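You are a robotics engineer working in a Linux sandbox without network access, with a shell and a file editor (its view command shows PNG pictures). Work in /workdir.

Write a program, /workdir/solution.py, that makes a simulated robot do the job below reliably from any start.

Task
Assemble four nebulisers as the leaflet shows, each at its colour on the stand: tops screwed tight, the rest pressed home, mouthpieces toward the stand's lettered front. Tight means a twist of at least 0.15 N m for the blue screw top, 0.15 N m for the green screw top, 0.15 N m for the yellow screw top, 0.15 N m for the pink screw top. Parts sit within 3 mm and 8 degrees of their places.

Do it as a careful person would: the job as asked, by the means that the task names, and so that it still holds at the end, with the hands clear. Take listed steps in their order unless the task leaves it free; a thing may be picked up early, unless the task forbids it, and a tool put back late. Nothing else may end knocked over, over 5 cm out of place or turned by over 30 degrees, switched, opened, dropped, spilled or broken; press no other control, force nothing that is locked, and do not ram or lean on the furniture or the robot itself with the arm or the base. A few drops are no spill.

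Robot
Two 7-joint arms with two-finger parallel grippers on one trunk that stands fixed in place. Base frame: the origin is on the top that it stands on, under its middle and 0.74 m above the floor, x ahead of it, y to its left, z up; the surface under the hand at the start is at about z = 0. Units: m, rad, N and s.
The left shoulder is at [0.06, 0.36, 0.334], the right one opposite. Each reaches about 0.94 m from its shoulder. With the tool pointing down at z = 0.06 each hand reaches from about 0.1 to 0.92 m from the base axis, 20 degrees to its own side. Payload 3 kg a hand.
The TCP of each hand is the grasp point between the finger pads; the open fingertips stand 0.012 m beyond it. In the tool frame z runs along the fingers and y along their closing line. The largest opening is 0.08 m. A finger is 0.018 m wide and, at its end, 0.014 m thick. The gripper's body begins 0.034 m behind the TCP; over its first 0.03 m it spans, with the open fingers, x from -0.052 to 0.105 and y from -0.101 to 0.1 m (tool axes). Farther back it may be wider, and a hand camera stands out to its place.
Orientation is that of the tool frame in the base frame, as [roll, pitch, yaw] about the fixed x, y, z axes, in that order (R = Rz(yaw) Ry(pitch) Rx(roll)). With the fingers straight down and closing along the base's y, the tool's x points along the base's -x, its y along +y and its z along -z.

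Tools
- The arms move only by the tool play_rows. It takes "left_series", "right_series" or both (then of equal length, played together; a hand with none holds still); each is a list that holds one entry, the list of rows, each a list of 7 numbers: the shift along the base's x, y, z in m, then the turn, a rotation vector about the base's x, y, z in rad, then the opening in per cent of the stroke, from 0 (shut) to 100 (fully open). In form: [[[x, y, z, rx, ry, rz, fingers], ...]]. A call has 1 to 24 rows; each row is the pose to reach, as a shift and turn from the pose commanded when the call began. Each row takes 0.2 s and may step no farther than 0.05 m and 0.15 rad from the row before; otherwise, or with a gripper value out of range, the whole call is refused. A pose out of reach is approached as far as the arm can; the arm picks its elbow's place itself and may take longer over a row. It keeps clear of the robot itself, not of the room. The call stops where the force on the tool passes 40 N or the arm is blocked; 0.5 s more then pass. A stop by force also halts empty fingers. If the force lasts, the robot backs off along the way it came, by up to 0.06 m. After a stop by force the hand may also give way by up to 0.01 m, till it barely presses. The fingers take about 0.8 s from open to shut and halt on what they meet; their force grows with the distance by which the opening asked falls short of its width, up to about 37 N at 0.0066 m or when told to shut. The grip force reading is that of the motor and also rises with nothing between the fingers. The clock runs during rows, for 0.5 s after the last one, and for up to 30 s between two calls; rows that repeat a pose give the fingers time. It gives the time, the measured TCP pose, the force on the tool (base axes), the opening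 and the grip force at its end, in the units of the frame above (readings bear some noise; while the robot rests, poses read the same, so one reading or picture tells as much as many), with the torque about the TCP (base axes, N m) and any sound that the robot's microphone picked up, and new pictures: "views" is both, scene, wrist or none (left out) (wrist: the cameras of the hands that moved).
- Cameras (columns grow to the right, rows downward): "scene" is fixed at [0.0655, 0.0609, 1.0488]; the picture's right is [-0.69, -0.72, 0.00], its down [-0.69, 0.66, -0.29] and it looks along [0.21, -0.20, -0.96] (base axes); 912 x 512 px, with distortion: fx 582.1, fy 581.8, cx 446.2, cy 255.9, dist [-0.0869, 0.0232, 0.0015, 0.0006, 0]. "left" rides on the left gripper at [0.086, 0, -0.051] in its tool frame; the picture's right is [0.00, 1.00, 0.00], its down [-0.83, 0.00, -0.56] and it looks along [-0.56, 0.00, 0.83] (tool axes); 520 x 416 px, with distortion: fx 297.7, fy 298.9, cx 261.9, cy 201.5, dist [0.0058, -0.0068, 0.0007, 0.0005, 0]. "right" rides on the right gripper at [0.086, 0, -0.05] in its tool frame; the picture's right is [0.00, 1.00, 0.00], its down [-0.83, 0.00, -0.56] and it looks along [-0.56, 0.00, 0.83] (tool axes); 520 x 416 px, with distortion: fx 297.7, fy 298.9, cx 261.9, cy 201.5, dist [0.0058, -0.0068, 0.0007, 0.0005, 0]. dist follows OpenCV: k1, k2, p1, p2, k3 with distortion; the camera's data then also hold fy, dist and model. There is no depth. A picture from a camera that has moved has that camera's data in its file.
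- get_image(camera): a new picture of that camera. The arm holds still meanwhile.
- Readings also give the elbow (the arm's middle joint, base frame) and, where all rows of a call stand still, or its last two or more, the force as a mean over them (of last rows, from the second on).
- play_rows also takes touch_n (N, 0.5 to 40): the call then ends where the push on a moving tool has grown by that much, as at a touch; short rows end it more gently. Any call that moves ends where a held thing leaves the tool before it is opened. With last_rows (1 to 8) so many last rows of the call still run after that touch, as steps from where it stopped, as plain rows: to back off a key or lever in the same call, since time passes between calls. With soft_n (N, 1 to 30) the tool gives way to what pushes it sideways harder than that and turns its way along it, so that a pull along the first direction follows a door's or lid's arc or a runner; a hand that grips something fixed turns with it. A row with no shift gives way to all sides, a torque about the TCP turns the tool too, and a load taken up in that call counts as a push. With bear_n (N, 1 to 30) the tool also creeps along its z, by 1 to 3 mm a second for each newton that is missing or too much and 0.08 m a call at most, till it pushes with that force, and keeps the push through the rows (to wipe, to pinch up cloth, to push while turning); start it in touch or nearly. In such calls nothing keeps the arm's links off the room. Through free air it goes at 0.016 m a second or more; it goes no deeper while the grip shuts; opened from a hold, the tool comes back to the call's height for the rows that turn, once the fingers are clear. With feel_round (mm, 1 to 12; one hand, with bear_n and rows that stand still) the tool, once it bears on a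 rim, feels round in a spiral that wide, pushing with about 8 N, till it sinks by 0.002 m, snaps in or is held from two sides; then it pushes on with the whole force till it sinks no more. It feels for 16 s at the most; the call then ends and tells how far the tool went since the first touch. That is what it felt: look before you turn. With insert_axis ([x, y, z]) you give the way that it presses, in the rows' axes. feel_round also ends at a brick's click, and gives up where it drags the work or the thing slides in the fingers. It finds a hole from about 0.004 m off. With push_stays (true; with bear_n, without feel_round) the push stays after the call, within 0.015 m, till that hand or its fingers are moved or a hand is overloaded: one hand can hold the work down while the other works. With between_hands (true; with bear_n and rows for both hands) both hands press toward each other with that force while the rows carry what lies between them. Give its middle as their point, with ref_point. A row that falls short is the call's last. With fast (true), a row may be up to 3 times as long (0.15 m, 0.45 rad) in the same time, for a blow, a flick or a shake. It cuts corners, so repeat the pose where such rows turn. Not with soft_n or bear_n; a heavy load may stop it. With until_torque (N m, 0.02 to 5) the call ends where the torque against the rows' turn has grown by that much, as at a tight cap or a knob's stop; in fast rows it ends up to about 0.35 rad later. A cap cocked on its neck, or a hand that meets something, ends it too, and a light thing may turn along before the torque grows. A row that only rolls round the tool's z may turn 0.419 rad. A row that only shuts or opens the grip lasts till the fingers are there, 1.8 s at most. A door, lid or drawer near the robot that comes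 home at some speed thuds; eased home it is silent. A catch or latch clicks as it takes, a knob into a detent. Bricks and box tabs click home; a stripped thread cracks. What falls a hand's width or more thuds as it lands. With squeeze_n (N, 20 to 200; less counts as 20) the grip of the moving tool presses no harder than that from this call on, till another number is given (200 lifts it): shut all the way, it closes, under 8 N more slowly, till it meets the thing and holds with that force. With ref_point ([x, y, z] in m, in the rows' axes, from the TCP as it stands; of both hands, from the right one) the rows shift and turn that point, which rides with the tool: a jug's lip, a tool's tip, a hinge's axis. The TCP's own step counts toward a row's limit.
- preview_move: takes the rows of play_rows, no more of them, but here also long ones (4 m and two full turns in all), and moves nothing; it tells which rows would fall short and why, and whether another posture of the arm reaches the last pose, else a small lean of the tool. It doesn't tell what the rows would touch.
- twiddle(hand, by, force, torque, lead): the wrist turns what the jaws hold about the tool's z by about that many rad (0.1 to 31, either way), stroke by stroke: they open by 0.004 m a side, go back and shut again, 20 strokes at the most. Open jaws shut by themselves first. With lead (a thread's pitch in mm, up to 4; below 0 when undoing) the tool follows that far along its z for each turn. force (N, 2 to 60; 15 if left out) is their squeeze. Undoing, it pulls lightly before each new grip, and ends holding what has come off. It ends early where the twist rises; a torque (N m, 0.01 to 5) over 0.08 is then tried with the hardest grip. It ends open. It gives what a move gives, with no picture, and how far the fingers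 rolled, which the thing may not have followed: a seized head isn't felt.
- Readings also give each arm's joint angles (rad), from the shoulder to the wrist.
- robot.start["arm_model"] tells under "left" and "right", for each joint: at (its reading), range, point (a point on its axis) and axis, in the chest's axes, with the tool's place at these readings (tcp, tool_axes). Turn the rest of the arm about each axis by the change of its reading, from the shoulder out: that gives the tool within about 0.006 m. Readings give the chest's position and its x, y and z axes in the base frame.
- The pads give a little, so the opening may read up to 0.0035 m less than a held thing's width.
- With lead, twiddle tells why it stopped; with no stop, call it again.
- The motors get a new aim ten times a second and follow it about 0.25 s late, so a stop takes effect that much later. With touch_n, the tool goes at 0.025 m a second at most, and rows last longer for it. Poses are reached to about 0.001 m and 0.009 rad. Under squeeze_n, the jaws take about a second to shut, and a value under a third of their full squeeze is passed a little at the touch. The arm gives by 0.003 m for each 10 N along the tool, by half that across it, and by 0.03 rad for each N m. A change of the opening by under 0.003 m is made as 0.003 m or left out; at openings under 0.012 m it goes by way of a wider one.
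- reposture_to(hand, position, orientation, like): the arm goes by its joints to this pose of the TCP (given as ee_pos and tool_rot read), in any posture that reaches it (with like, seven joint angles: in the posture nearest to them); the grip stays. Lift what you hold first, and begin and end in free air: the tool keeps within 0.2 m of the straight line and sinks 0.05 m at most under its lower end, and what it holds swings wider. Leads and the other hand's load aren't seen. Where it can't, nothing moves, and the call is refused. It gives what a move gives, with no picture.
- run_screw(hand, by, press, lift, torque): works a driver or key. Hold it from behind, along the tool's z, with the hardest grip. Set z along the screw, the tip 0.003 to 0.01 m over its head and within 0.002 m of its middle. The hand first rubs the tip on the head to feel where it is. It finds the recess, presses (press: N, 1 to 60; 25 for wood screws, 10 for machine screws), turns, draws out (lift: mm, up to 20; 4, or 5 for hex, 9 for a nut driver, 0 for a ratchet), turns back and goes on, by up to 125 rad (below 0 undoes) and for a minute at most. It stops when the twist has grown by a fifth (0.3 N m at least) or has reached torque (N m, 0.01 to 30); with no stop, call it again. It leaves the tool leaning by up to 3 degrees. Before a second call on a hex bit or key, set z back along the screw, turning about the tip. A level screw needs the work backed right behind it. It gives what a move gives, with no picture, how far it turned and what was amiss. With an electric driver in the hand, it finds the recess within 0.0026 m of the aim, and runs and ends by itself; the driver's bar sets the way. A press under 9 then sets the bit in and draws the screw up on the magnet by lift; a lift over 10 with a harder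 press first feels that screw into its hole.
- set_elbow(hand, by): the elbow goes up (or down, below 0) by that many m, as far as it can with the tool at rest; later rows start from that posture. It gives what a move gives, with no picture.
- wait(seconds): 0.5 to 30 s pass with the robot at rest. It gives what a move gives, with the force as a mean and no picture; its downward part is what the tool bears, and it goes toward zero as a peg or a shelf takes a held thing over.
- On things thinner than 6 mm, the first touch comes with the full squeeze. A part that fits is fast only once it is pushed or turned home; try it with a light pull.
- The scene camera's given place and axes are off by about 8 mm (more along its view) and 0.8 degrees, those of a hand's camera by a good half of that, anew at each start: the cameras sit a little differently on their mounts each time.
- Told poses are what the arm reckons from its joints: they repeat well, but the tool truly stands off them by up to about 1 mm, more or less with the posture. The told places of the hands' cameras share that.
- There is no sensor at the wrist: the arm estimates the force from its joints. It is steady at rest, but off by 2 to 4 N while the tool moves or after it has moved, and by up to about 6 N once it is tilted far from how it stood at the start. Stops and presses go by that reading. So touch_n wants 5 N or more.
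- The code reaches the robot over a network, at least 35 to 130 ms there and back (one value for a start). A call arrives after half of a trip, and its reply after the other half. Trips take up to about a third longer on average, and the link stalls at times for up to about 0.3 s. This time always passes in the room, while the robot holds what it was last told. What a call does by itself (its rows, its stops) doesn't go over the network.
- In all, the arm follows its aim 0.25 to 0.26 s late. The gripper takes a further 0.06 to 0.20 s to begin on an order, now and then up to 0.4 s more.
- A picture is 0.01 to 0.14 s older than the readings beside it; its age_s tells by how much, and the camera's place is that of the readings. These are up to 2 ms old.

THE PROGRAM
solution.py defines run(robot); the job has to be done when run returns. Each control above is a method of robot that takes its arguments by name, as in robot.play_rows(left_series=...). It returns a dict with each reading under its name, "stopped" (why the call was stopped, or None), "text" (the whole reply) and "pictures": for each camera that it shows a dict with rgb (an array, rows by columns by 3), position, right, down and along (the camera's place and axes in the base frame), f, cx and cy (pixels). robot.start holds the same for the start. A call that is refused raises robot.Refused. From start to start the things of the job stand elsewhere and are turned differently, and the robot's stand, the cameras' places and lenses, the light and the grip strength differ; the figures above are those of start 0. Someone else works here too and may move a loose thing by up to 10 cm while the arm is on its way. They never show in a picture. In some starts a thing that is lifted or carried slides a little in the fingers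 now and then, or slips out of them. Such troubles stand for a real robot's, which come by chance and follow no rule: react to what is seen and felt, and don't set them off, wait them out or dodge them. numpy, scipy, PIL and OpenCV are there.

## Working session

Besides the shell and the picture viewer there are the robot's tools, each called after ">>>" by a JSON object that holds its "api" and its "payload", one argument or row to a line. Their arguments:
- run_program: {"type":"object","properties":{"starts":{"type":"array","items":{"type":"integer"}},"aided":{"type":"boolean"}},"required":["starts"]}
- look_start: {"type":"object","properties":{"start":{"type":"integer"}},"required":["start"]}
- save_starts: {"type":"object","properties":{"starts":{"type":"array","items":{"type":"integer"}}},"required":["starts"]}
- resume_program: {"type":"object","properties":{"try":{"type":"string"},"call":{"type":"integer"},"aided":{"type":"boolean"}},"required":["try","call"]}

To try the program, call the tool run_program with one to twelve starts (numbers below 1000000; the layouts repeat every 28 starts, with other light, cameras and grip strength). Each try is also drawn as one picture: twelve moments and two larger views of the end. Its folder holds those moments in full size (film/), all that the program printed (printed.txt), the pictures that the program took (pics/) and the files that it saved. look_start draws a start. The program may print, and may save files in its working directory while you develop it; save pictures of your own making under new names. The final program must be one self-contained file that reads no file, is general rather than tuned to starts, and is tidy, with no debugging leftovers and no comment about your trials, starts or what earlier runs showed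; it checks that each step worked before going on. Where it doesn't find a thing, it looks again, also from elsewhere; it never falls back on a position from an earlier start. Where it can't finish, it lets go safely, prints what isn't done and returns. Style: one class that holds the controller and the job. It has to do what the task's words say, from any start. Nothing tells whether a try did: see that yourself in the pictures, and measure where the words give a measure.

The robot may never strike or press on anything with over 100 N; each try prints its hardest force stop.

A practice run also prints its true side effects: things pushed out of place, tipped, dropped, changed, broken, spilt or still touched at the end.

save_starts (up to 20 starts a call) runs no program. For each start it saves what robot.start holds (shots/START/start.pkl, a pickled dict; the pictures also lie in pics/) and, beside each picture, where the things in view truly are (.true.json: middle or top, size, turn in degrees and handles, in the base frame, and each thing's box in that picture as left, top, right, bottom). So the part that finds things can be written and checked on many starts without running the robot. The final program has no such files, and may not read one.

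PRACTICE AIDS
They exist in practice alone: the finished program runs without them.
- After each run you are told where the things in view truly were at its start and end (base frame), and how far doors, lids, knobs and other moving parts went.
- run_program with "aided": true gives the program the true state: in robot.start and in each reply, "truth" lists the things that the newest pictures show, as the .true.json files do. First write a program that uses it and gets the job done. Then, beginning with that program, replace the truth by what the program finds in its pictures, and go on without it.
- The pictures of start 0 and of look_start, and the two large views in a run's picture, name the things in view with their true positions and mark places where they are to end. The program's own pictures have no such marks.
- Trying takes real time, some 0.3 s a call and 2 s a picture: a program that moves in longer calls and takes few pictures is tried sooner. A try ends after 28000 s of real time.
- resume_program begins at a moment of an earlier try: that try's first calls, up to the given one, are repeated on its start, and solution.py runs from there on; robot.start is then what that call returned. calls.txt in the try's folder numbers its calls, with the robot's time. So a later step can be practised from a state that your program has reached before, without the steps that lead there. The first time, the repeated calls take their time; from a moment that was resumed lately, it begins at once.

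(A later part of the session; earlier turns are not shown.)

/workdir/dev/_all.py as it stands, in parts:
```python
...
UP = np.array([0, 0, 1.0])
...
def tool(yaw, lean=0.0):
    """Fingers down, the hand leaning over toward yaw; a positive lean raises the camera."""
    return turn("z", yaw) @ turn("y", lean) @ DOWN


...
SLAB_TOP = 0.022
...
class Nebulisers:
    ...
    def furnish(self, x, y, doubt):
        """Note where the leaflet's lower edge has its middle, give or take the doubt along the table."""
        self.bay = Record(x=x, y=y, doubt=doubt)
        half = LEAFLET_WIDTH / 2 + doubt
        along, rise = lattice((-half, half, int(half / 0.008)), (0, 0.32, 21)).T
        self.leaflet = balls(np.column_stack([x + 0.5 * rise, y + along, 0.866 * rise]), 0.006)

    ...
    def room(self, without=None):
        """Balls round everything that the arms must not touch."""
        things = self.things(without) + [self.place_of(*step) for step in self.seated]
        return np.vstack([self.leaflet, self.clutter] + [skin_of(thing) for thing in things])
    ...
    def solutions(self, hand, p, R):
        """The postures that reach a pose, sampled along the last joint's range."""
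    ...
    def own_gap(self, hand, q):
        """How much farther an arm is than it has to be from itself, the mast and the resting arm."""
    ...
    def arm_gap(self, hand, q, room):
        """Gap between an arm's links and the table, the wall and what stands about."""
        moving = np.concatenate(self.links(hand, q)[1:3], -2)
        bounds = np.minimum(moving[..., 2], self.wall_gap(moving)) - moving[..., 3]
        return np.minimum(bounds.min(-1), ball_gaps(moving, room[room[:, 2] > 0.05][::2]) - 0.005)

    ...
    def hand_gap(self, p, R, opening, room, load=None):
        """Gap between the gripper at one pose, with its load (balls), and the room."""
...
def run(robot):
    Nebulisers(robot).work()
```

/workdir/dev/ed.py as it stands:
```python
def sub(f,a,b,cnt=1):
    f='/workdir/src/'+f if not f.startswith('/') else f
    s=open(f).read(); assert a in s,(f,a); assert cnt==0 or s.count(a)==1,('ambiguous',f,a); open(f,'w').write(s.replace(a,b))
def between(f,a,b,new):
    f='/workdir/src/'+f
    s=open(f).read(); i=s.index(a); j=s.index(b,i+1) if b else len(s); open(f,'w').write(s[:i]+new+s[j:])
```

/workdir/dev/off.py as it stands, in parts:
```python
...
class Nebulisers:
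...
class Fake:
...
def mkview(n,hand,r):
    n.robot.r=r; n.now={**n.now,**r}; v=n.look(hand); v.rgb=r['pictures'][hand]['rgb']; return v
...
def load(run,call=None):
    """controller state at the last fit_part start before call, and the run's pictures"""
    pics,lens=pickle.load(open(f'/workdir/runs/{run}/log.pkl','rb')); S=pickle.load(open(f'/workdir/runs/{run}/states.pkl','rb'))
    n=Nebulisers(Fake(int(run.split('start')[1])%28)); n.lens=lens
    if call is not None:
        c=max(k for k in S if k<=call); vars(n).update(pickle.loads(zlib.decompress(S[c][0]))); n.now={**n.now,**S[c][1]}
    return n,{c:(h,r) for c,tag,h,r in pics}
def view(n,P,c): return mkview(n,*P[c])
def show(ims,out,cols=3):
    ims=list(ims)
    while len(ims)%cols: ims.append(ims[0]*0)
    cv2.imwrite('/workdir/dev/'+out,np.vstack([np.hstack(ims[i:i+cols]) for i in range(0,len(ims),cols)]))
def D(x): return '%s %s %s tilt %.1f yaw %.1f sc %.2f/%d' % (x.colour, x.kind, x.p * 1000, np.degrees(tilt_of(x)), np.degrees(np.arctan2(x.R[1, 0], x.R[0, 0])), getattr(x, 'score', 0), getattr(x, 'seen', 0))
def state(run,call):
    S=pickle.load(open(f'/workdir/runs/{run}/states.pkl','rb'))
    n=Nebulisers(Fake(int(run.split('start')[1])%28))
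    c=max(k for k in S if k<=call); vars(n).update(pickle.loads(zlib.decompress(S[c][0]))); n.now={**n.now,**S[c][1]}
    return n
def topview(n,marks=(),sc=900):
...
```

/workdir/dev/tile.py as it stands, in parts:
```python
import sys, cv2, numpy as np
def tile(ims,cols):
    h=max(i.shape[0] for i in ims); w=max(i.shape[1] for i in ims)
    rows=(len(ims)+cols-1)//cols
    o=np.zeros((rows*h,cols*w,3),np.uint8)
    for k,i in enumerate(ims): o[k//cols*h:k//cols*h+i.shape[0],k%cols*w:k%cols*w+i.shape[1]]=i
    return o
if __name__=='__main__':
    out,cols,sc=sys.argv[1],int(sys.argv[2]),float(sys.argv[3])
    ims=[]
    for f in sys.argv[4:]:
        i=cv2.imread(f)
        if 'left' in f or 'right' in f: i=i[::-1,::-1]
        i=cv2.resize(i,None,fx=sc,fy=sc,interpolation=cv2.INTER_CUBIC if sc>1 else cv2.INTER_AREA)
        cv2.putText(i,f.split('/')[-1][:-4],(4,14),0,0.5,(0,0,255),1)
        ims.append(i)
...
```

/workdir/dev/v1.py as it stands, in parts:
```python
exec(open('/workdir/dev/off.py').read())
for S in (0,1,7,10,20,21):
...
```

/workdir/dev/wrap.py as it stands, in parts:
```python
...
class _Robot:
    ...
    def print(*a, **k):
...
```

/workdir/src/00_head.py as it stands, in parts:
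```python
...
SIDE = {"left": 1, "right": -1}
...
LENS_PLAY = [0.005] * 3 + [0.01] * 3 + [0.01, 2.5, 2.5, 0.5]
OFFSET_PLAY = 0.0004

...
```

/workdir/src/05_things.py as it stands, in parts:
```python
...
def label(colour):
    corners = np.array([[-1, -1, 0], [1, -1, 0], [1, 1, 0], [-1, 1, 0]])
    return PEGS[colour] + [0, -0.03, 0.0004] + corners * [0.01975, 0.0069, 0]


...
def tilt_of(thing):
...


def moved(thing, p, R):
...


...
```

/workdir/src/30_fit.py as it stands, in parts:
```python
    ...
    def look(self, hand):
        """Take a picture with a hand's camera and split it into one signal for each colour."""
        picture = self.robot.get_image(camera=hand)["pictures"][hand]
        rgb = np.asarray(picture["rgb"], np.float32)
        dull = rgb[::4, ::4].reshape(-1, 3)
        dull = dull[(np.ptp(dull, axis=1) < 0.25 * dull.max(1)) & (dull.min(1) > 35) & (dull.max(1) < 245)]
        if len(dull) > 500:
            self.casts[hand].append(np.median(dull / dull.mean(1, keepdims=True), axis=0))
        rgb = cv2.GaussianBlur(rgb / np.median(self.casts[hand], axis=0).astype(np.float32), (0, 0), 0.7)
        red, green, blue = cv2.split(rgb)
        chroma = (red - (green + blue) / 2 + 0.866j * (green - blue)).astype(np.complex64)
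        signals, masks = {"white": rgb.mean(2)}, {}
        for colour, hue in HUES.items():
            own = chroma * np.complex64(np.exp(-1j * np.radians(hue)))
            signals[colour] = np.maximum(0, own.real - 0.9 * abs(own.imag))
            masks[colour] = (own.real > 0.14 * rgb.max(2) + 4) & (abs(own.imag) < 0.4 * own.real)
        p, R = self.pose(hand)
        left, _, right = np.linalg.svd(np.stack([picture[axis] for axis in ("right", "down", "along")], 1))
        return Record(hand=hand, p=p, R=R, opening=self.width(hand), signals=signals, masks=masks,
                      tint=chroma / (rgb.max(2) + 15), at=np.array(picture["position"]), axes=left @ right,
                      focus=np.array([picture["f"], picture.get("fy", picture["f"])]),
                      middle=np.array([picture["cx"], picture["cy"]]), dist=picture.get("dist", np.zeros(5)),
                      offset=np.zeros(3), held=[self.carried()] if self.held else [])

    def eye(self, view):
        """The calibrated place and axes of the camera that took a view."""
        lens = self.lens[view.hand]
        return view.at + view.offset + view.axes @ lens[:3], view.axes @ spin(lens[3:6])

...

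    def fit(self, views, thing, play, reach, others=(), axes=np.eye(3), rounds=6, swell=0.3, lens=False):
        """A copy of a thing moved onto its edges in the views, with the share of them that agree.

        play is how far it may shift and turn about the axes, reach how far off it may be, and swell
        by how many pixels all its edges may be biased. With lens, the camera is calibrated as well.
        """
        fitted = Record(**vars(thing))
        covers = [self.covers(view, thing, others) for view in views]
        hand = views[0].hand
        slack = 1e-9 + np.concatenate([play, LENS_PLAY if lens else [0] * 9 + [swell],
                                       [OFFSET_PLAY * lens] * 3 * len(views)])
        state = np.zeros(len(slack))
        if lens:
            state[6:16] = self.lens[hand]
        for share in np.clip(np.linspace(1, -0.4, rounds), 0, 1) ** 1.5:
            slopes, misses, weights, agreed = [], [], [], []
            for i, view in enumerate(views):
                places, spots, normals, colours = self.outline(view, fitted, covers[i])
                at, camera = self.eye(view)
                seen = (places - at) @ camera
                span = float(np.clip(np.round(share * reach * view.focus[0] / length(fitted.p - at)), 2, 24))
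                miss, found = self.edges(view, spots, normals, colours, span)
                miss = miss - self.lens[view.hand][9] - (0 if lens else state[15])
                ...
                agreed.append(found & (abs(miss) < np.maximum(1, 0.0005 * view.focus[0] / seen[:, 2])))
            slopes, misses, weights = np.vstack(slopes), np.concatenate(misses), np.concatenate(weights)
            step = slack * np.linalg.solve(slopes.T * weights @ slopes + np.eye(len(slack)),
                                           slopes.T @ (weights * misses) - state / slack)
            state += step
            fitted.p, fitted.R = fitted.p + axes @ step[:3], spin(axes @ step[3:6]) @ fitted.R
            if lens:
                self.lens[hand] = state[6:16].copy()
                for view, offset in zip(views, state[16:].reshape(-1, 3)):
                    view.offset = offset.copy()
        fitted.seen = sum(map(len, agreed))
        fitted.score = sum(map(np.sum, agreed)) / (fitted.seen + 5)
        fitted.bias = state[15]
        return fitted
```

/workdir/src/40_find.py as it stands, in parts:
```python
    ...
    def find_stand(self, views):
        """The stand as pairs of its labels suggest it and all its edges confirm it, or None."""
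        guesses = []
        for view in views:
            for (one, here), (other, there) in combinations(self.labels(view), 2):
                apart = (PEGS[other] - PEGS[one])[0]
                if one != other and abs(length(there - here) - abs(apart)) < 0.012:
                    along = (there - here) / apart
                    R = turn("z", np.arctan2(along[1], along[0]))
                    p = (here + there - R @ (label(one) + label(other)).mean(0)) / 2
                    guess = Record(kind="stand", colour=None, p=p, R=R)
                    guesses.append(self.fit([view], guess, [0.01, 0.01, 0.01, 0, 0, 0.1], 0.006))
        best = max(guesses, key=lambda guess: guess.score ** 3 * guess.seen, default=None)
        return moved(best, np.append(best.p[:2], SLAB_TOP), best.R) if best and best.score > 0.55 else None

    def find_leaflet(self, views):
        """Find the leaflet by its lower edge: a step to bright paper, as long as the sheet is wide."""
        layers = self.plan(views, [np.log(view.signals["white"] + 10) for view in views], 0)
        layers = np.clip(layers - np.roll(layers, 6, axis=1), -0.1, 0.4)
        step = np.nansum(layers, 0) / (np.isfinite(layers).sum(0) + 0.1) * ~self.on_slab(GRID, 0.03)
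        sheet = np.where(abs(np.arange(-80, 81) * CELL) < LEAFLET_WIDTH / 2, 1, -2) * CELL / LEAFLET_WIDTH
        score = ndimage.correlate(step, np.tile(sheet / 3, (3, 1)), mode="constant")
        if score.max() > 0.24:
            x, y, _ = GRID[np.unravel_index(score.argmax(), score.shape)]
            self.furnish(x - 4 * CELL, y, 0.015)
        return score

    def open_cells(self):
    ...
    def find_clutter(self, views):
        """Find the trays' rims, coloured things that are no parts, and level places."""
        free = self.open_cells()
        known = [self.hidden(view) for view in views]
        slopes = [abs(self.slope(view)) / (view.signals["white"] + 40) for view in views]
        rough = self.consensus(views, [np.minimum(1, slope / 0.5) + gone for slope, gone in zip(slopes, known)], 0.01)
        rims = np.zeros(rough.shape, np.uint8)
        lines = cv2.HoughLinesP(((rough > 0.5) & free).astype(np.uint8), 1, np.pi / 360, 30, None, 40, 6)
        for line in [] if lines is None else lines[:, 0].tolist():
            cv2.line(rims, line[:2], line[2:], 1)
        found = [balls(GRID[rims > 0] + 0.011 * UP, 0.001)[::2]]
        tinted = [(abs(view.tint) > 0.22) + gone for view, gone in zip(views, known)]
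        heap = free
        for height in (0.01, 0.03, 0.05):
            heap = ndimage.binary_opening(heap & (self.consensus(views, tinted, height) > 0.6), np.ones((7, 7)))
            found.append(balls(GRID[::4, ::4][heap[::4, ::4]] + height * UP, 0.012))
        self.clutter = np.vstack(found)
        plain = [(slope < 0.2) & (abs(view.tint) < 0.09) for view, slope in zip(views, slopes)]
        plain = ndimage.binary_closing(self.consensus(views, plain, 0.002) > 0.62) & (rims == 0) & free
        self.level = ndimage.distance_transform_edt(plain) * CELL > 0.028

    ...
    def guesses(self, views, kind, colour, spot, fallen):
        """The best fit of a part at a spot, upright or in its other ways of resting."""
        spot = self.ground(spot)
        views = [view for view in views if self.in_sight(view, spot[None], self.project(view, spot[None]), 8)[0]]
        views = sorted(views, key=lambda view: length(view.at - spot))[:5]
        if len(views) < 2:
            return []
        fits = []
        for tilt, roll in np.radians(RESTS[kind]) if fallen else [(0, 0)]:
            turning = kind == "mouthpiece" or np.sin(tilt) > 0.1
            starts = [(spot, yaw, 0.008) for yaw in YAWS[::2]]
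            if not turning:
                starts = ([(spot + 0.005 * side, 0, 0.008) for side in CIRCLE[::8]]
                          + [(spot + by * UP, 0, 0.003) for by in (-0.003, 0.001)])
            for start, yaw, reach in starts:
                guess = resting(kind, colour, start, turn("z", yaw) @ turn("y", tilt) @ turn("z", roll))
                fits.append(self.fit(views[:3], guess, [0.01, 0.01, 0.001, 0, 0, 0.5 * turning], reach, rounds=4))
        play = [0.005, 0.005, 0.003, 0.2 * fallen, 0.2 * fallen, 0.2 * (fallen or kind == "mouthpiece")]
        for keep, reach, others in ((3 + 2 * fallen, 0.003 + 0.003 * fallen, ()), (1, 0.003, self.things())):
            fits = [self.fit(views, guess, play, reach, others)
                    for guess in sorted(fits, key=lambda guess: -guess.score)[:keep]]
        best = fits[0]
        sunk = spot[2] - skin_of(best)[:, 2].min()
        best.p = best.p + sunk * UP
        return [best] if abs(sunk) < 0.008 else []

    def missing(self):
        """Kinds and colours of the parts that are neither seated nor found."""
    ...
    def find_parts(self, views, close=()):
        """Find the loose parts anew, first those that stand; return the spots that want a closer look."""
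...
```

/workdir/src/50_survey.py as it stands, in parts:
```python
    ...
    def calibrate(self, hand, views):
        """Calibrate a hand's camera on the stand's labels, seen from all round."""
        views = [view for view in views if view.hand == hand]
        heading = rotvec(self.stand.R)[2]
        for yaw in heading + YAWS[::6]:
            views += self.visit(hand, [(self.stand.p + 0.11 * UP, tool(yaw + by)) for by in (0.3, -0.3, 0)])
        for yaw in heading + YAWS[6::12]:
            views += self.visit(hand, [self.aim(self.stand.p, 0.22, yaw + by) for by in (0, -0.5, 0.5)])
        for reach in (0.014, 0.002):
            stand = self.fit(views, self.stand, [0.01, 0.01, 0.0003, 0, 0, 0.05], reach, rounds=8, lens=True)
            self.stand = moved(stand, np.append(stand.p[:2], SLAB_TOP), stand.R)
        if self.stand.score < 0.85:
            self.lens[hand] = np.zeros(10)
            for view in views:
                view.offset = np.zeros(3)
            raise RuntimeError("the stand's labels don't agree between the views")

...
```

View /workdir/dev/a.png

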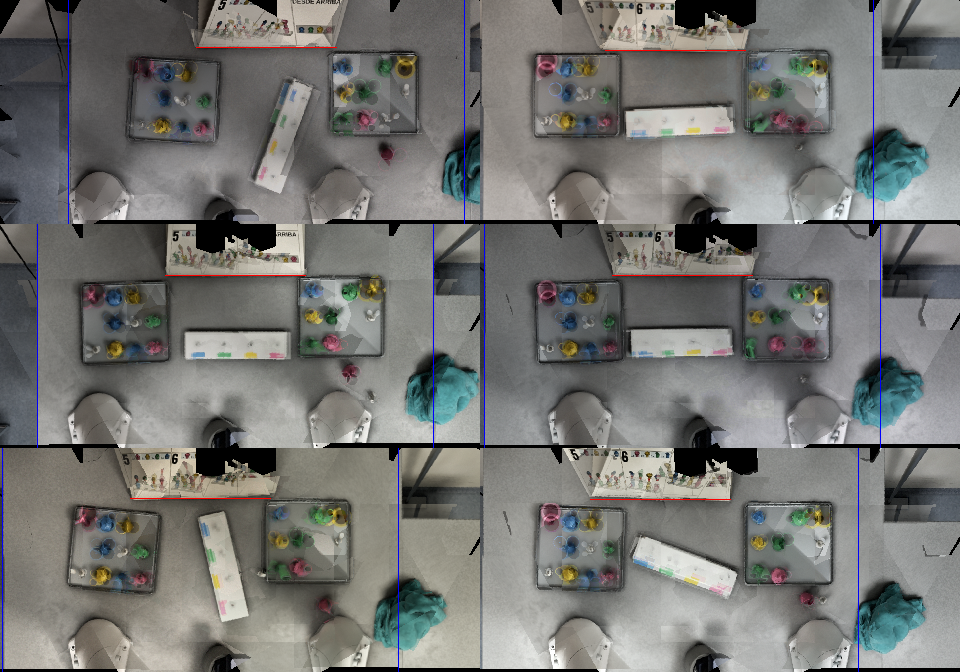

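```bash
cd /workdir && python - <<'E'
import re,glob,collections,numpy as np
A=collections.defaultdict(list);B=collections.defaultdict(list);C=collections.defaultdict(list)
for f in sorted(glob.glob('runs/030_*/trace.txt')):
    hand='?'
    for l in open(f):
        m=re.search(r'way (left|right)',l)
        if m: hand=m.group(1)
        m=re.search(r'(refit off [\d.]+|judge) (\w+) (\w+) \[\s*([-\d.]+)\s+([-\d.]+)\s+([-\d.]+)\s*\] tilt ([\d.]+).*truth-est \[\s*([-\d.]+)\s+([-\d.]+)\s+([-\d.]+)\s*\] z \[([\d.]+), ([\d.]+)',l)
        if m and float(m.group(7))<5:
            z0=float(m.group(11))*1000; k=m.group(1)[:5]+(' low' if z0<10 else ' high')
            d=z0-float(m.group(6)); A[k,m.group(3)].append(d)
            B[f[9:16],hand,k].append([float(m.group(8)),float(m.group(9)),d])
for k in sorted(A): print(k,len(A[k]),'%.1f sd %.1f'%(np.mean(A[k]),np.std(A[k])))
for k in sorted(B):
    if 'low' in k[2]: print(k,len(B[k]),np.round(np.mean(B[k],0),1),np.round(np.std(B[k],0),1))
E
grep -h -c 'slipped' runs/030_*/trace.txt; grep -h 'slipped' runs/0[12]*/printed.txt runs/030*/printed.txt | head; cat runs/030_start7/printed.txt | head -20; grep -n -B3 -A12 'pink cup: a pose' runs/030_start7/trace.txt | cut -c1-240 | head -20
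```

```text
('judge high', 'cone') 20 1.5 sd 0.7
('judge high', 'cup') 18 1.1 sd 0.3
('judge high', 'mask') 1 0.1 sd 0.0
('judge high', 'mouthpiece') 4 0.9 sd 0.9
('judge high', 'top') 9 2.1 sd 0.4
('judge high', 'valve') 9 2.1 sd 0.5
('refit high', 'top') 9 2.5 sd 0.7
('refit low', 'cone') 46 1.8 sd 0.9
('refit low', 'cup') 37 2.2 sd 0.4
('refit low', 'mask') 2 1.4 sd 0.1
('refit low', 'mouthpiece') 9 1.6 sd 0.5
('refit low', 'top') 20 2.4 sd 0.5
('refit low', 'valve') 18 2.4 sd 0.5
('start0/', 'left', 'refit low') 4 [-0.3  0.8  2.1] [0.1 0.2 0.3]
('start0/', 'right', 'refit low') 4 [0.1 0.5 2.1] [0.3 0.4 0.2]
('start10', 'left', 'refit low') 12 [-0.3 -0.5  2. ] [0.7 1.1 0.3]
('start10', 'right', 'refit low') 21 [ 0.1 -0.3  1.7] [1.2 0.9 1.1]
('start13', 'left', 'refit low') 8 [-0.4  0.8  2.3] [0.7 0.5 0.3]
('start13', 'right', 'refit low') 21 [ 0.  -0.6  2.5] [1.  1.1 0.6]
('start20', 'left', 'refit low') 13 [0.1 0.1 2.4] [1.1 1.1 0.6]
('start20', 'right', 'refit low') 21 [ 0.5 -0.4  2.1] [0.8 1.  0.3]
('start25', 'left', 'refit low') 10 [0.6 1.1 1.9] [0.7 0.5 0.7]
('start25', 'right', 'refit low') 6 [ 0.7 -0.2  1.9] [0.5 0.3 0.2]
('start7/', 'left', 'refit low') 4 [ 0.  -0.9  2.2] [0.8 0.3 0.3]
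('start7/', 'right', 'refit low') 8 [-0.3 -0.6  2. ] [0.5 0.5 0.7]
0
0
0
0
0
0
469 blue cup: a part slipped out of the fingers
139 blue cup: a part slipped out of the fingers
286 pink cup: a pose is out of reach
553 pink cone: a part is not where it was
595 pink cone: the part is out of reach
669 pink cone: a part is not where it was
711 pink cone: the part is out of reach
788 pink cone: a part is not where it was
830 pink cone: the part is out of reach
59- 182  263.2 == cup pink
60- 182  263.2   way way right lean -0.35 cost 7.7+1.4 take [ 193.3 -392.1   33. ] put [ 278.  -164.1   52.6] 
61- 194  283.3   refit off 4.3 pink cup [ 192.6 -392.    -1.2] tilt 0.0 yaw -0.0 sc 0.87/120
62: 198  286.5 !! pink cup: a pose is out of reach
63- 235  331.1 stock cpu 14 None stand [277.  -49.9  21.3] tilt 0.0 yaw -90.2 sc 0.66/1117 missing [] {'left': array([-2.4, -2.8, -0.2, -0.3,  0.1, -0. , -0.5, -0.8, -1.2, -0.1]), 'right': array([ 0.9, -3.9, -5. ,  0.2,  0.3, -0.2,  0.3, -0
64- 235  331.1 == cup pink
65- 235  331.1   way way right lean -0.20 cost 4.6+1.5 take [ 203.6 -481.2   33. ] put [ 276.6 -162.4   52.3] 
66- 246  362.1   refit off 5.2 pink cup [ 203.8 -480.1   -2.1] tilt 0.0 yaw -0.0 sc 0.96/120
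67- 246  362.1   grip False  w 0.0480
68- 246  362.1 == cup pink
69- 246  362.1   way way right lean -0.20 cost 4.4+1.9 take [ 203.8 -480.1   27.9] put [ 276.6 -162.4   52.3] 
70- 254  373.1   refit off 2.4 pink cup [ 202.7 -482.    -1.4] tilt 0.0 yaw -0.0 sc 0.83/120
71- 256  374.3   refit off 0.2 pink cup [ 202.6 -482.    -1.5] tilt 0.0 yaw -0.0 sc 0.81/120
72- 260  380.8   grip True pink cup [ 5.8  0.1 29.7] tilt 168.3 yaw -0.0 sc 0.89/253 w 0.0357
73- 265  388.6   in_hand px 2.8 sc 0.85/120 mid [1.7 0.  9.9] -> [ 2.  -0.4  9.9] tilt 0.2 -> 0.9 truth
74- 265  388.6   sight_stand True None stand [276.4 -51.5  21.9] tilt 0.0 yaw -89.5 sc 0.96/151
```

```bash
cd /workdir && python - <<'E'
import re,glob,collections,numpy as np
A=collections.defaultdict(list)
for f in sorted(glob.glob('runs/030_*/trace.txt')):
    for l in open(f):
        m=re.search(r'== (\w+)',l)
        if m: kind=m.group(1)
        m=re.search(r'(insert|press) (\w+) proud ([-\d.]+)',l)
        if m: A[kind,m.group(1)].append(float(m.group(3)))
for k in sorted(A): print(k,len(A[k]),min(A[k]),np.median(A[k]),max(A[k]))
E
grep -n -A7 '== cone pink' runs/030_start7/trace.txt | cut -c1-250 | head -24;  grep -h 'twiddle' runs/030_start20/trace.txt | head -9 | cut -c1-200
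```

```text
('cone', 'insert') 20 -2.2 -1.2000000000000002 -0.5
('cup', 'insert') 24 -1.3 -0.3 1.1
('cup', 'press') 24 -2.5 -1.5 -0.3
('mask', 'insert') 2 -0.5 -0.15 0.2
('mask', 'press') 2 -2.2 -1.8 -1.4
('mouthpiece', 'insert') 4 -1.4 2.7 3.8
('mouthpiece', 'press') 4 -6.5 -2.5999999999999996 -1.1
('top', 'insert') 12 1.7 2.8499999999999996 7.1
('valve', 'insert') 12 -2.8 -0.75 0.9
('valve', 'press') 12 -4.4 -2.4 -0.7
132: 374  541.2 == cone pink
133- 374  541.2   way None 
134- 374  541.2   way way right lean 0.90 cost 14.4+4.3 take [ 115.7 -465.3   39.1] put [390.   93.9  36.1] 
135- 382  553.2    refit FAILED white cone [ 113.8 -461.9    3. ] tilt 0.0 yaw -0.0 sc 0.00/0 truth [('jet cone', [0.114, -0.463, 0.019], 0)]
136- 382  553.2 !! pink cone: a part is not where it was
137- 418  595.5 stock cpu 10 None stand [277.3 -51.1  21.5] tilt 0.0 yaw -90.1 sc 0.75/1590 missing [] {'left': array([-2.4, -2.8, -0.2, -0.3,  0.1, -0. , -0.5, -0.8, -1.2, -0.1]), 'right': array([ 0.9, -3.9, -5. ,  0.2,  0.3, -0.2,  0.3, -0.6, -0.3,
138: 418  595.5 == cone pink
139- 418  595.5   way None 
140- 418  595.5   way None 
141- 418  595.5   way None 
142- 418  595.5   way None 
143- 418  595.5 !! pink cone: the part is out of reach
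144- 454  648.5 stock cpu 10 None stand [276.8 -50.8  21.8] tilt 0.0 yaw -90.2 sc 0.72/1330 missing [] {'left': array([-2.4, -2.8, -0.2, -0.3,  0.1, -0. , -0.5, -0.8, -1.2, -0.1]), 'right': array([ 0.9, -3.9, -5. ,  0.2,  0.3, -0.2,  0.3, -0.6, -0.3,
145: 454  648.5 == cone pink
146- 454  648.5   way None 
147- 454  648.5   way way right lean 0.90 cost 18.0+4.3 take [ 115.5 -465.    39.1] put [390.   93.9  36.1] 
148- 462  669.1    refit FAILED white cone [ 114.7 -460.9    3. ] tilt 0.0 yaw 0.0 sc 0.00/0 truth [('jet cone', [0.114, -0.463, 0.019], 0)]
149- 462  669.1 !! pink cone: a part is not where it was
150- 498  711.6 stock cpu 10 None stand [277.1 -51.1  21.4] tilt 0.0 yaw -90.2 sc 0.71/1582 missing [] {'left': array([-2.4, -2.8, -0.2, -0.3,  0.1, -0. , -0.5, -0.8, -1.2, -0.1]), 'right': array([ 0.9, -3.9, -5. ,  0.2,  0.3, -0.2,  0.3, -0.6, -0.3,
151: 498  711.6 == cone pink
152- 498  711.6   way None 
153- 498  711.6   way None 
154- 498  711.6   way None 
155- 498  711.6   way None 
 544  744.5    > twiddle l ['by', 'force'] [396.3  12.6  63.3] F [0.7, 0.4, 0.5] w 0.0672 q7 -1.96 {'stops so far': '1, the hardest at 43 N', 'fingers rolled': '0.995', 'strokes': '1'}
 546  754.1    > twiddle l ['by', 'force'] [397.   12.2  62.7] F [0.3, 1.2, 0.2] w 0.0672 q7 -1.90 {'stops so far': '1, the hardest at 43 N', 'fingers rolled': '0.995', 'strokes': '1'}
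 548  763.7    > twiddle l ['by', 'force'] [396.5  12.3  62.9] F [0.7, 0.2, 0.2] w 0.067 q7 -1.87 {'stops so far': '1, the hardest at 43 N', 'fingers rolled': '0.995', 'strokes': '1'}
 550  773.3    > twiddle l ['by', 'force'] [397.   12.2  62. ] F [1.0, -0.2, -0.4] w 0.0667 q7 -1.84 {'stops so far': '1, the hardest at 43 N', 'fingers rolled': '0.995', 'strokes': '1'}
 552  782.6    > twiddle l ['by', 'force'] [396.5  12.2  61.8] F [-0.3, 0.9, 0.4] w 0.0662 q7 -1.83 {'stops so far': '1, the hardest at 43 N', 'fingers rolled': '0.995', 'strokes': '1'}
 554  792.2    > twiddle l ['by', 'force'] [396.8  12.6  62. ] F [0.5, 0.7, 1.5] w 0.065 q7 -1.82 {'stops so far': '1, the hardest at 43 N', 'fingers rolled': '0.995', 'strokes': '1'}
 556  811.8    > twiddle l ['by', 'force'] [398.3  12.6  61.1] F [-0.2, 0.2, 0.1] w 0.066 q7 -1.32 {'stops so far': '1, the hardest at 43 N', 'fingers rolled': '0.995', 'strokes': '2'}
 558  826.5    > twiddle l ['by', 'force'] [397.   11.8  62.2] F [0.2, 0.8, 0.1] w 0.066 q7 -1.04 {'stopped': 'the twist at the wrist rose to the torque asked for', 'stops so far': '1, the hardest at 
 601  886.0    > twiddle r ['by', 'force'] [323.   -3.3  64.8] F [-0.3, 0.8, 0.7] w 0.0672 q7 1.39 {'stops so far': '1, the hardest at 43 N', 'fingers rolled': '0.995', 'strokes': '1'}
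```

```bash
cd /workdir && python - <<'E'
exec(open('/workdir/dev/ed.py').read())
sub('40_find.py','''        if score.max() > 0.24:''','''        if score.max() > 0.18:''')
sub('40_find.py','''y, 0.015)
        return score
''','''y, 0.015)
''')
sub('05_things.py','[0, -0.03, 0.0004]','[0, -0.03, 0.0024]')
sub('/workdir/dev/off.py','''n.now={**n.now,**S[c][1]}
    return n
''','''n.now={**n.now,**S[c][1]}
    if n.bay.doubt>0.1: n.furnish(0.487,{0:-.14,7:-.048,13:-.042,25:-.04}.get(int(run.split('start')[1])%28,0.05),0.015)
    return n
''')
E
cat > /tmp/t8.py <<'E'
exec(open('/workdir/dev/off.py').read())
n=state('030_start7',418); part=[p for p in n.parts if p.kind=='cone'][0]; print(D(part)); room=n.room()
show([topview(n,[part.p],700)],'a.png',1)
yaws=np.radians(np.arange(-120,10,7.5)); print('     ',' '.join('%7.0f'%np.degrees(y) for y in yaws))
for lean in (0.6,0.7,0.8,0.9,1.0,1.1,1.2):
    row=[]
    for y in yaws:
        R=tool(y,lean); p=part.p+(0.033)*UP-0.005*R[:,2]
        q=n.solutions('right',p,R)
        own=n.own_gap('right',q) if len(q) else np.array([-.099]); arm=n.arm_gap('right',q,room) if len(q) else own
        row.append('%3.0f/%3.0f'%(1000*np.minimum(own,arm).max(),1000*n.hand_gap(p,R,0.025,room)))
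    print('%.2f '%lean,' '.join(row))
E
python /tmp/t8.py
```

```text
white cone [ 113.81 -462.08    3.  ] tilt 0.0 yaw 0.0 sc 0.74/77
         -120    -112    -105     -98     -90     -82     -75     -68     -60     -53     -45     -38     -30     -22     -15      -7       0       7
0.60  -23/  5 -13/  5 -14/  5 -18/  5 -21/  5 -23/  5 -35/  5 -36/  5 -37/  5 -39/  5 -99/  3 -22/ -6 -19/ -7 -16/ -5 -12/ -5 -19/ -2 -29/  2 -40/  5
0.70  -18/  5 -30/  3  -8/  4 -10/  4 -12/  4 -14/  3 -15/  5 -16/  5 -16/  5 -15/  5 -14/ -2 -13/-11 -11/-10  -9/ -9  -6/ -7 -13/ -4 -24/  1 -35/  5
0.80  -13/ -0  -2/ -3  -1/ -4  -2/ -4  -3/ -4  -4/ -5  -4/  4  -5/  5  -5/  3  -5/  1  -4/ -7  -3/-14  -3/-12  -1/ -9  -0/ -8  -9/ -5 -20/ -0 -31/  5
0.90   -8/ -5   2/-12   3/-13   3/-12   4/-13   4/ -8   4/ -3   5/ -3   5/ -5   4/ -5   4/-12   4/-16   3/-14   3/-12   2/-10  -4/ -6 -15/ -0 -26/  5
1.00   -4/-12   2/-10   3/-10   4/ -9   4/-10   5/ -8   5/ -8   5/-11   5/-12   5/-12   5/-17   4/-18   4/-15   3/-13   3/-12   0/ -7 -11/ -0 -22/  5
1.10   -1/-18   2/-18   3/-17   4/-17   4/-15   5/-17   5/-17   5/-19   5/-18   5/-18   5/-22   5/-24   4/-17   3/-18   3/-13   2/ -7  -7/ -0 -18/  5
1.20    0/-26   3/-26   3/-26   4/-26   5/-25   5/-26   5/-26   6/-27   6/-26   6/-26   5/-26   5/-26   4/-24   4/-24   3/-13   2/ -7  -6/ -0 -17/  0
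```

View /workdir/dev/a.png

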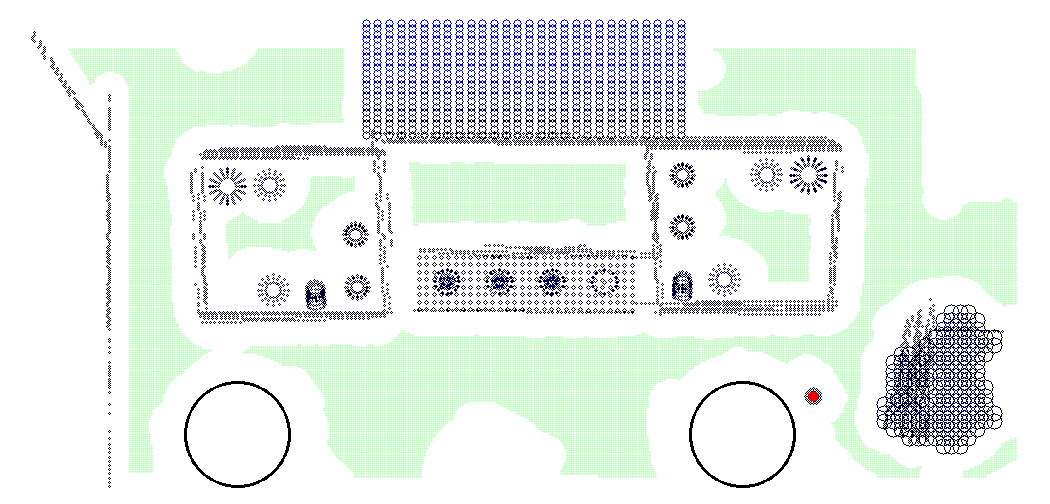

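```bash
cd /workdir && python - <<'E'
exec(open('/workdir/dev/ed.py').read())
# cloth
sub('40_find.py','for height in (0.01, 0.03, 0.05):','for height in (0.01, 0.028, 0.045):')
sub('40_find.py','+ height * UP, 0.012))','+ height * UP, 0.005))')
# per-view offsets for any fit
between('30_fit.py','    def fit(','        for share in np.clip','''    def fit(self, views, thing, play, reach, others=(), axes=np.eye(3), rounds=6, swell=0.3, shake=0.0, lens=False):
        """A copy of a thing moved onto its edges in the views, with the share of them that agree.

        play is how far it may shift and turn about the axes, reach how far off it may be, swell by how
        many pixels all its edges may be biased, and shake how far each view may have been from its told
        place. With lens, the camera is calibrated as well.
        """
        fitted, views = Record(**vars(thing)), [Record(**vars(view)) for view in views]
        covers = [self.covers(view, thing, others) for view in views]
        hand = views[0].hand
        slack = 1e-9 + np.concatenate([play, LENS_PLAY if lens else [0] * 9 + [swell], [shake] * 3 * len(views)])
        state = np.zeros(len(slack))
        if lens:
            state[6:16] = self.lens[hand]
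''')
sub('30_fit.py','''                for view, offset in zip(views, state[16:].reshape(-1, 3)):
                    view.offset = offset.copy()
''','''            for view, shift in zip(views, step[16:].reshape(-1, 3)):
                view.at = view.at + shift
''')
sub('30_fit.py','        fitted.bias = state[15]\n','')
sub('30_fit.py','offset=np.zeros(3), held=','held=')
sub('30_fit.py','view.at + view.offset + view.axes','view.at + view.axes')
sub('50_survey.py','reach, rounds=8, lens=True)','reach, rounds=8, shake=SHAKE, lens=True)')
sub('50_survey.py','''            for view in views:
                view.offset = np.zeros(3)
''','')
sub('00_head.py','OFFSET_PLAY = 0.0004','SHAKE = 0.0004')
sub('40_find.py','''            fits = [self.fit(views, guess, play, reach, others)
''','''            fits = [self.fit(views, guess, play, reach, others, shake=SHAKE2)
''')
E
cat > /tmp/t9.py <<'E'
exec(open('/workdir/dev/off.py').read())
for s in map(int,sys.argv[1:]):
    pics,lens=pickle.load(open(f'/workdir/runs/018_start{s}/log.pkl','rb'))
    n=Nebulisers(Fake(s)); [mkview(n,h,r) for t,h,r in pics]; A=[(t,mkview(n,h,r)) for t,h,r in pics]; V=[v for t,v in A if t=='survey']
    n.stand=n.find_stand(V); n.find_leaflet(V)
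    for h in SIDE:
        for reach in (0.014,0.002):
            st=n.fit([v for t,v in A if v.hand==h],n.stand,[0.01,0.01,0.0003,0,0,0.05],reach,rounds=8,shake=SHAKE,lens=True); n.stand=moved(st,np.append(st.p[:2],SLAB_TOP),st.R)
        print(s,h,'%.2f'%st.score,n.lens[h][:3]*1000,end=' ')
    print()
    for SHAKE2 in (0,0.0004):
        t=time.process_time(); d=n.find_parts(V)
        print('  ',SHAKE2,'cpu %.0f'%(time.process_time()-t),len(d),n.missing(),' '.join('%s%s:%.0f%s' % (p.colour[0], p.kind[:3], 100*p.score, '(%d)' % np.degrees(tilt_of(p)) if tilt_of(p) > 0.05 else '') for p in n.parts))
E
python /tmp/t9.py 0 1 7 > /tmp/o1 2>&1 & python /tmp/t9.py 10 20 21 >/tmp/o2 2>&1; wait; cat /tmp/o1 /tmp/o2
```

```text
0 left 0.99 [1.   3.85 8.58] 0 right 0.99 [-1.59 -1.17  9.53] 
   0 cpu 25 9 [] ymas:96 gcup:95 pcup:94 gtop:92 ptop:82 yval:80 bval:78 gmou:76 gval:69 ycup:68 pval:68 pmas:66 bmou:63 bcup:59(175) ytop:56 btop:52 wcon:76 wcon:72 wcon:62(96) wcon:53(88)
   0.0004 cpu 14 2 [] gcup:96 ymas:96 pcup:94 gtop:92 bcup:90 pmas:89 ycup:87 gval:86 pval:85 ptop:85 yval:82 gmou:80 bval:77 ytop:76 bmou:71 btop:66 wcon:77 wcon:75 wcon:73 wcon:66
1 left 0.98 [0.98 1.55 5.85] 1 right 0.99 [ 4.   -3.24  7.22] 
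   0 cpu 15 2 [] pmas:97 pcup:96 ycup:95 gcup:94 ymas:92 bcup:91 btop:81 gtop:81 bval:80 ytop:80 gval:79 pval:79 yval:79 bmou:77 ptop:76 gmou:81(89) wcon:83 wcon:72 wcon:67 wcon:65
   0.0004 cpu 15 1 [] gcup:97 pcup:97 pmas:97 ycup:96 ymas:92 bcup:91 gtop:83 btop:81 ptop:80 ytop:80 gval:80 pval:80 yval:79 bval:78 bmou:78 gmou:81(89) wcon:83 wcon:81 wcon:79 wcon:76
7 left 0.99 [-2.31 -1.98 -2.65] 7 right 0.98 [ 1.1  -2.71 -6.65] 
   0 cpu 15 0 [] ycup:96 bcup:92 pmas:92 pcup:86 ymas:85 gcup:83 pval:82 gval:82 ptop:81 btop:78 ytop:78 bmou:78 yval:74 gmou:72 gtop:68 bval:67 wcon:92 wcon:80 wcon:75 wcon:73
   0.0004 cpu 15 0 [] ycup:97 bcup:93 pmas:92 pcup:92 ymas:88 gcup:87 yval:86 ptop:86 gmou:83 gval:82 pval:82 btop:80 gtop:79 ytop:77 bmou:77 bval:74 wcon:92 wcon:79 wcon:78 wcon:76
10 left 0.98 [ 0.38 -3.3  -3.69] 10 right 0.99 [-4.68  2.23  2.41] 
   0 cpu 16 1 [] pmas:97 pcup:96 ycup:95 bcup:93 gcup:90 ymas:88 ytop:87 ptop:83 btop:83 pval:81 gval:79 bmou:79 yval:78 bval:76 gtop:76 gmou:86(86) wcon:83 wcon:81 wcon:79 wcon:74
   0.0004 cpu 15 1 [] pmas:97 pcup:97 ycup:94 bcup:94 gcup:91 ymas:90 ytop:87 ptop:86 btop:84 pval:83 yval:83 gtop:82 gval:80 bmou:80 bval:77 gmou:88(86) wcon:85 wcon:82 wcon:78 wcon:77
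20 left 0.99 [ 0.47 -0.4   0.4 ] 20 right 0.99 [ 3.09 -1.69  5.87] 
   0 cpu 14 1 [] ycup:97 ymas:94 pcup:85 bcup:82 pmas:80 ytop:80 gcup:80 pval:77 ptop:75 btop:74 yval:73 bmou:73 gval:72 bval:71 gmou:70 gtop:70 wcon:81 wcon:76 wcon:76 wcon:65
   0.0004 cpu 14 0 [] ycup:97 ymas:94 pcup:93 pmas:92 bcup:91 gcup:89 gtop:84 ytop:84 ptop:82 yval:81 pval:79 btop:78 bval:77 gval:76 bmou:72 gmou:71 wcon:82 wcon:80 wcon:79 wcon:77
21 left 0.99 [ 3.18 -1.58  5.28] 21 right 1.00 [-0.49  5.18 -1.06] 
   0 cpu 14 0 [] ycup:98 pmas:97 bcup:96 ymas:93 pcup:88 ytop:87 btop:86 bmou:82 ptop:79 gval:77 bval:77 pval:77 gmou:74 gcup:72 yval:70 gtop:68 wcon:83 wcon:83 wcon:80 wcon:75
   0.0004 cpu 14 0 [] ycup:98 pcup:97 bcup:97 pmas:97 gcup:96 ymas:93 ptop:89 ytop:88 btop:87 bmou:84 gmou:84 bval:80 gtop:79 pval:79 gval:79 yval:76 wcon:85 wcon:85 wcon:82 wcon:80
```

```bash
cd /workdir && grep -h -B6 -A16 'insert True proud 7.1' runs/030_*/trace.txt | cut -c1-200
```

```text
 605 1027.0   in_hand px 1.2 sc 0.68/102 mid [-0.8  0.1 15.2] -> [-0.2  0.3 14.6] tilt 0.1 -> 0.4 truth
 605 1027.0   sight_stand True None stand [287.2 -45.7  21.4] tilt 0.0 yaw -90.3 sc 0.89/356
 607 1028.2   in_hand px 1.7 sc 0.70/88 mid [-0.8  0.1 15.2] -> [-0.1  0.3 14.4] tilt 0.2 -> 0.4 truth
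 607 1028.2   sight_stand True None stand [287.4 -45.6  21.7] tilt 0.0 yaw -90.3 sc 0.75/254
 607 1028.2   sight_stand True None stand [287.2 -45.7  21.6] tilt 0.0 yaw -90.3 sc 0.77/610
 608 1032.0    > play_rows l ['touch_n'] [ 287.1 -158.5   94.1] F [0.4, -0.7, 1.6] w 0.0211 q7 -1.14 {'stopped': 'stopped in row 15 (left hand): the force on the tool changed by as much as was asked; 
 608 1032.0   insert True proud 7.1
 611 1036.3 == top pink
 620 1045.6   refit off 3.9 pink top [ 285.9 -158.1   54.9] tilt 4.0 yaw -0.4 sc 0.69/92
 623 1055.4    > twiddle l ['by', 'force'] [ 286.7 -158.5   65.4] F [-0.6, -0.5, 0.1] w 0.0651 q7 -1.73 {'fingers rolled': '0.995', 'strokes': '1'}
 625 1065.1    > twiddle l ['by', 'force'] [ 286.9 -157.5   64.6] F [1.0, -1.2, 0.9] w 0.065 q7 -1.72 {'fingers rolled': '0.995', 'strokes': '1'}
 628 1075.7    > twiddle l ['by', 'force'] [ 286.5 -158.    64.3] F [-0.8, -0.6, 0.1] w 0.0664 q7 -1.72 {'fingers rolled': '0.995', 'strokes': '1'}
 630 1085.3    > twiddle l ['by', 'force'] [ 286.3 -158.3   63.1] F [-0.5, -1.5, -0.1] w 0.0666 q7 -1.72 {'fingers rolled': '0.995', 'strokes': '1'}
 632 1094.9    > twiddle l ['by', 'force'] [ 286.7 -158.3   62.7] F [-1.4, 0.0, 0.2] w 0.0669 q7 -1.71 {'fingers rolled': '0.995', 'strokes': '1'}
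 635 1105.5    > twiddle l ['by', 'force'] [ 286.3 -158.1   61.8] F [-1.0, -0.3, 1.4] w 0.0671 q7 -1.71 {'fingers rolled': '0.995', 'strokes': '1'}
 638 1116.1    > twiddle l ['by', 'force'] [ 286.2 -158.    61.4] F [0.1, -0.9, 0.1] w 0.0672 q7 -1.70 {'fingers rolled': '0.995', 'strokes': '1'}
 642 1130.0    > twiddle l ['by', 'force'] [ 286.7 -158.1   62. ] F [1.2, -1.0, 1.3] w 0.0671 q7 -1.70 {'fingers rolled': '0.995', 'strokes': '1'}
 645 1147.1    > twiddle l ['by', 'force'] [ 286.2 -158.1   62.1] F [1.2, 0.3, 0.3] w 0.0661 q7 -0.98 {'stopped': 'the twist at the wrist rose to the torque asked for', 'fingers rolled': '0.035', 'str
 646 1148.3   tighten True 
 647 1148.3   sight_stand True None stand [288.  -45.7  21.2] tilt 0.0 yaw -90.5 sc 0.84/218
 647 1148.3   judge pink top [ 286.6 -158.6   50.1] tilt 0.4 yaw -90.5 sc 0.93/109 off [-0.4 -0.4 -1.1]
 647 1148.3 == valve blue
 647 1148.3   way way right lean 0.00 cost 0.6+0.6 take [ 429.6 -275.3   29. ] put [289.   66.8 104.2] 
```

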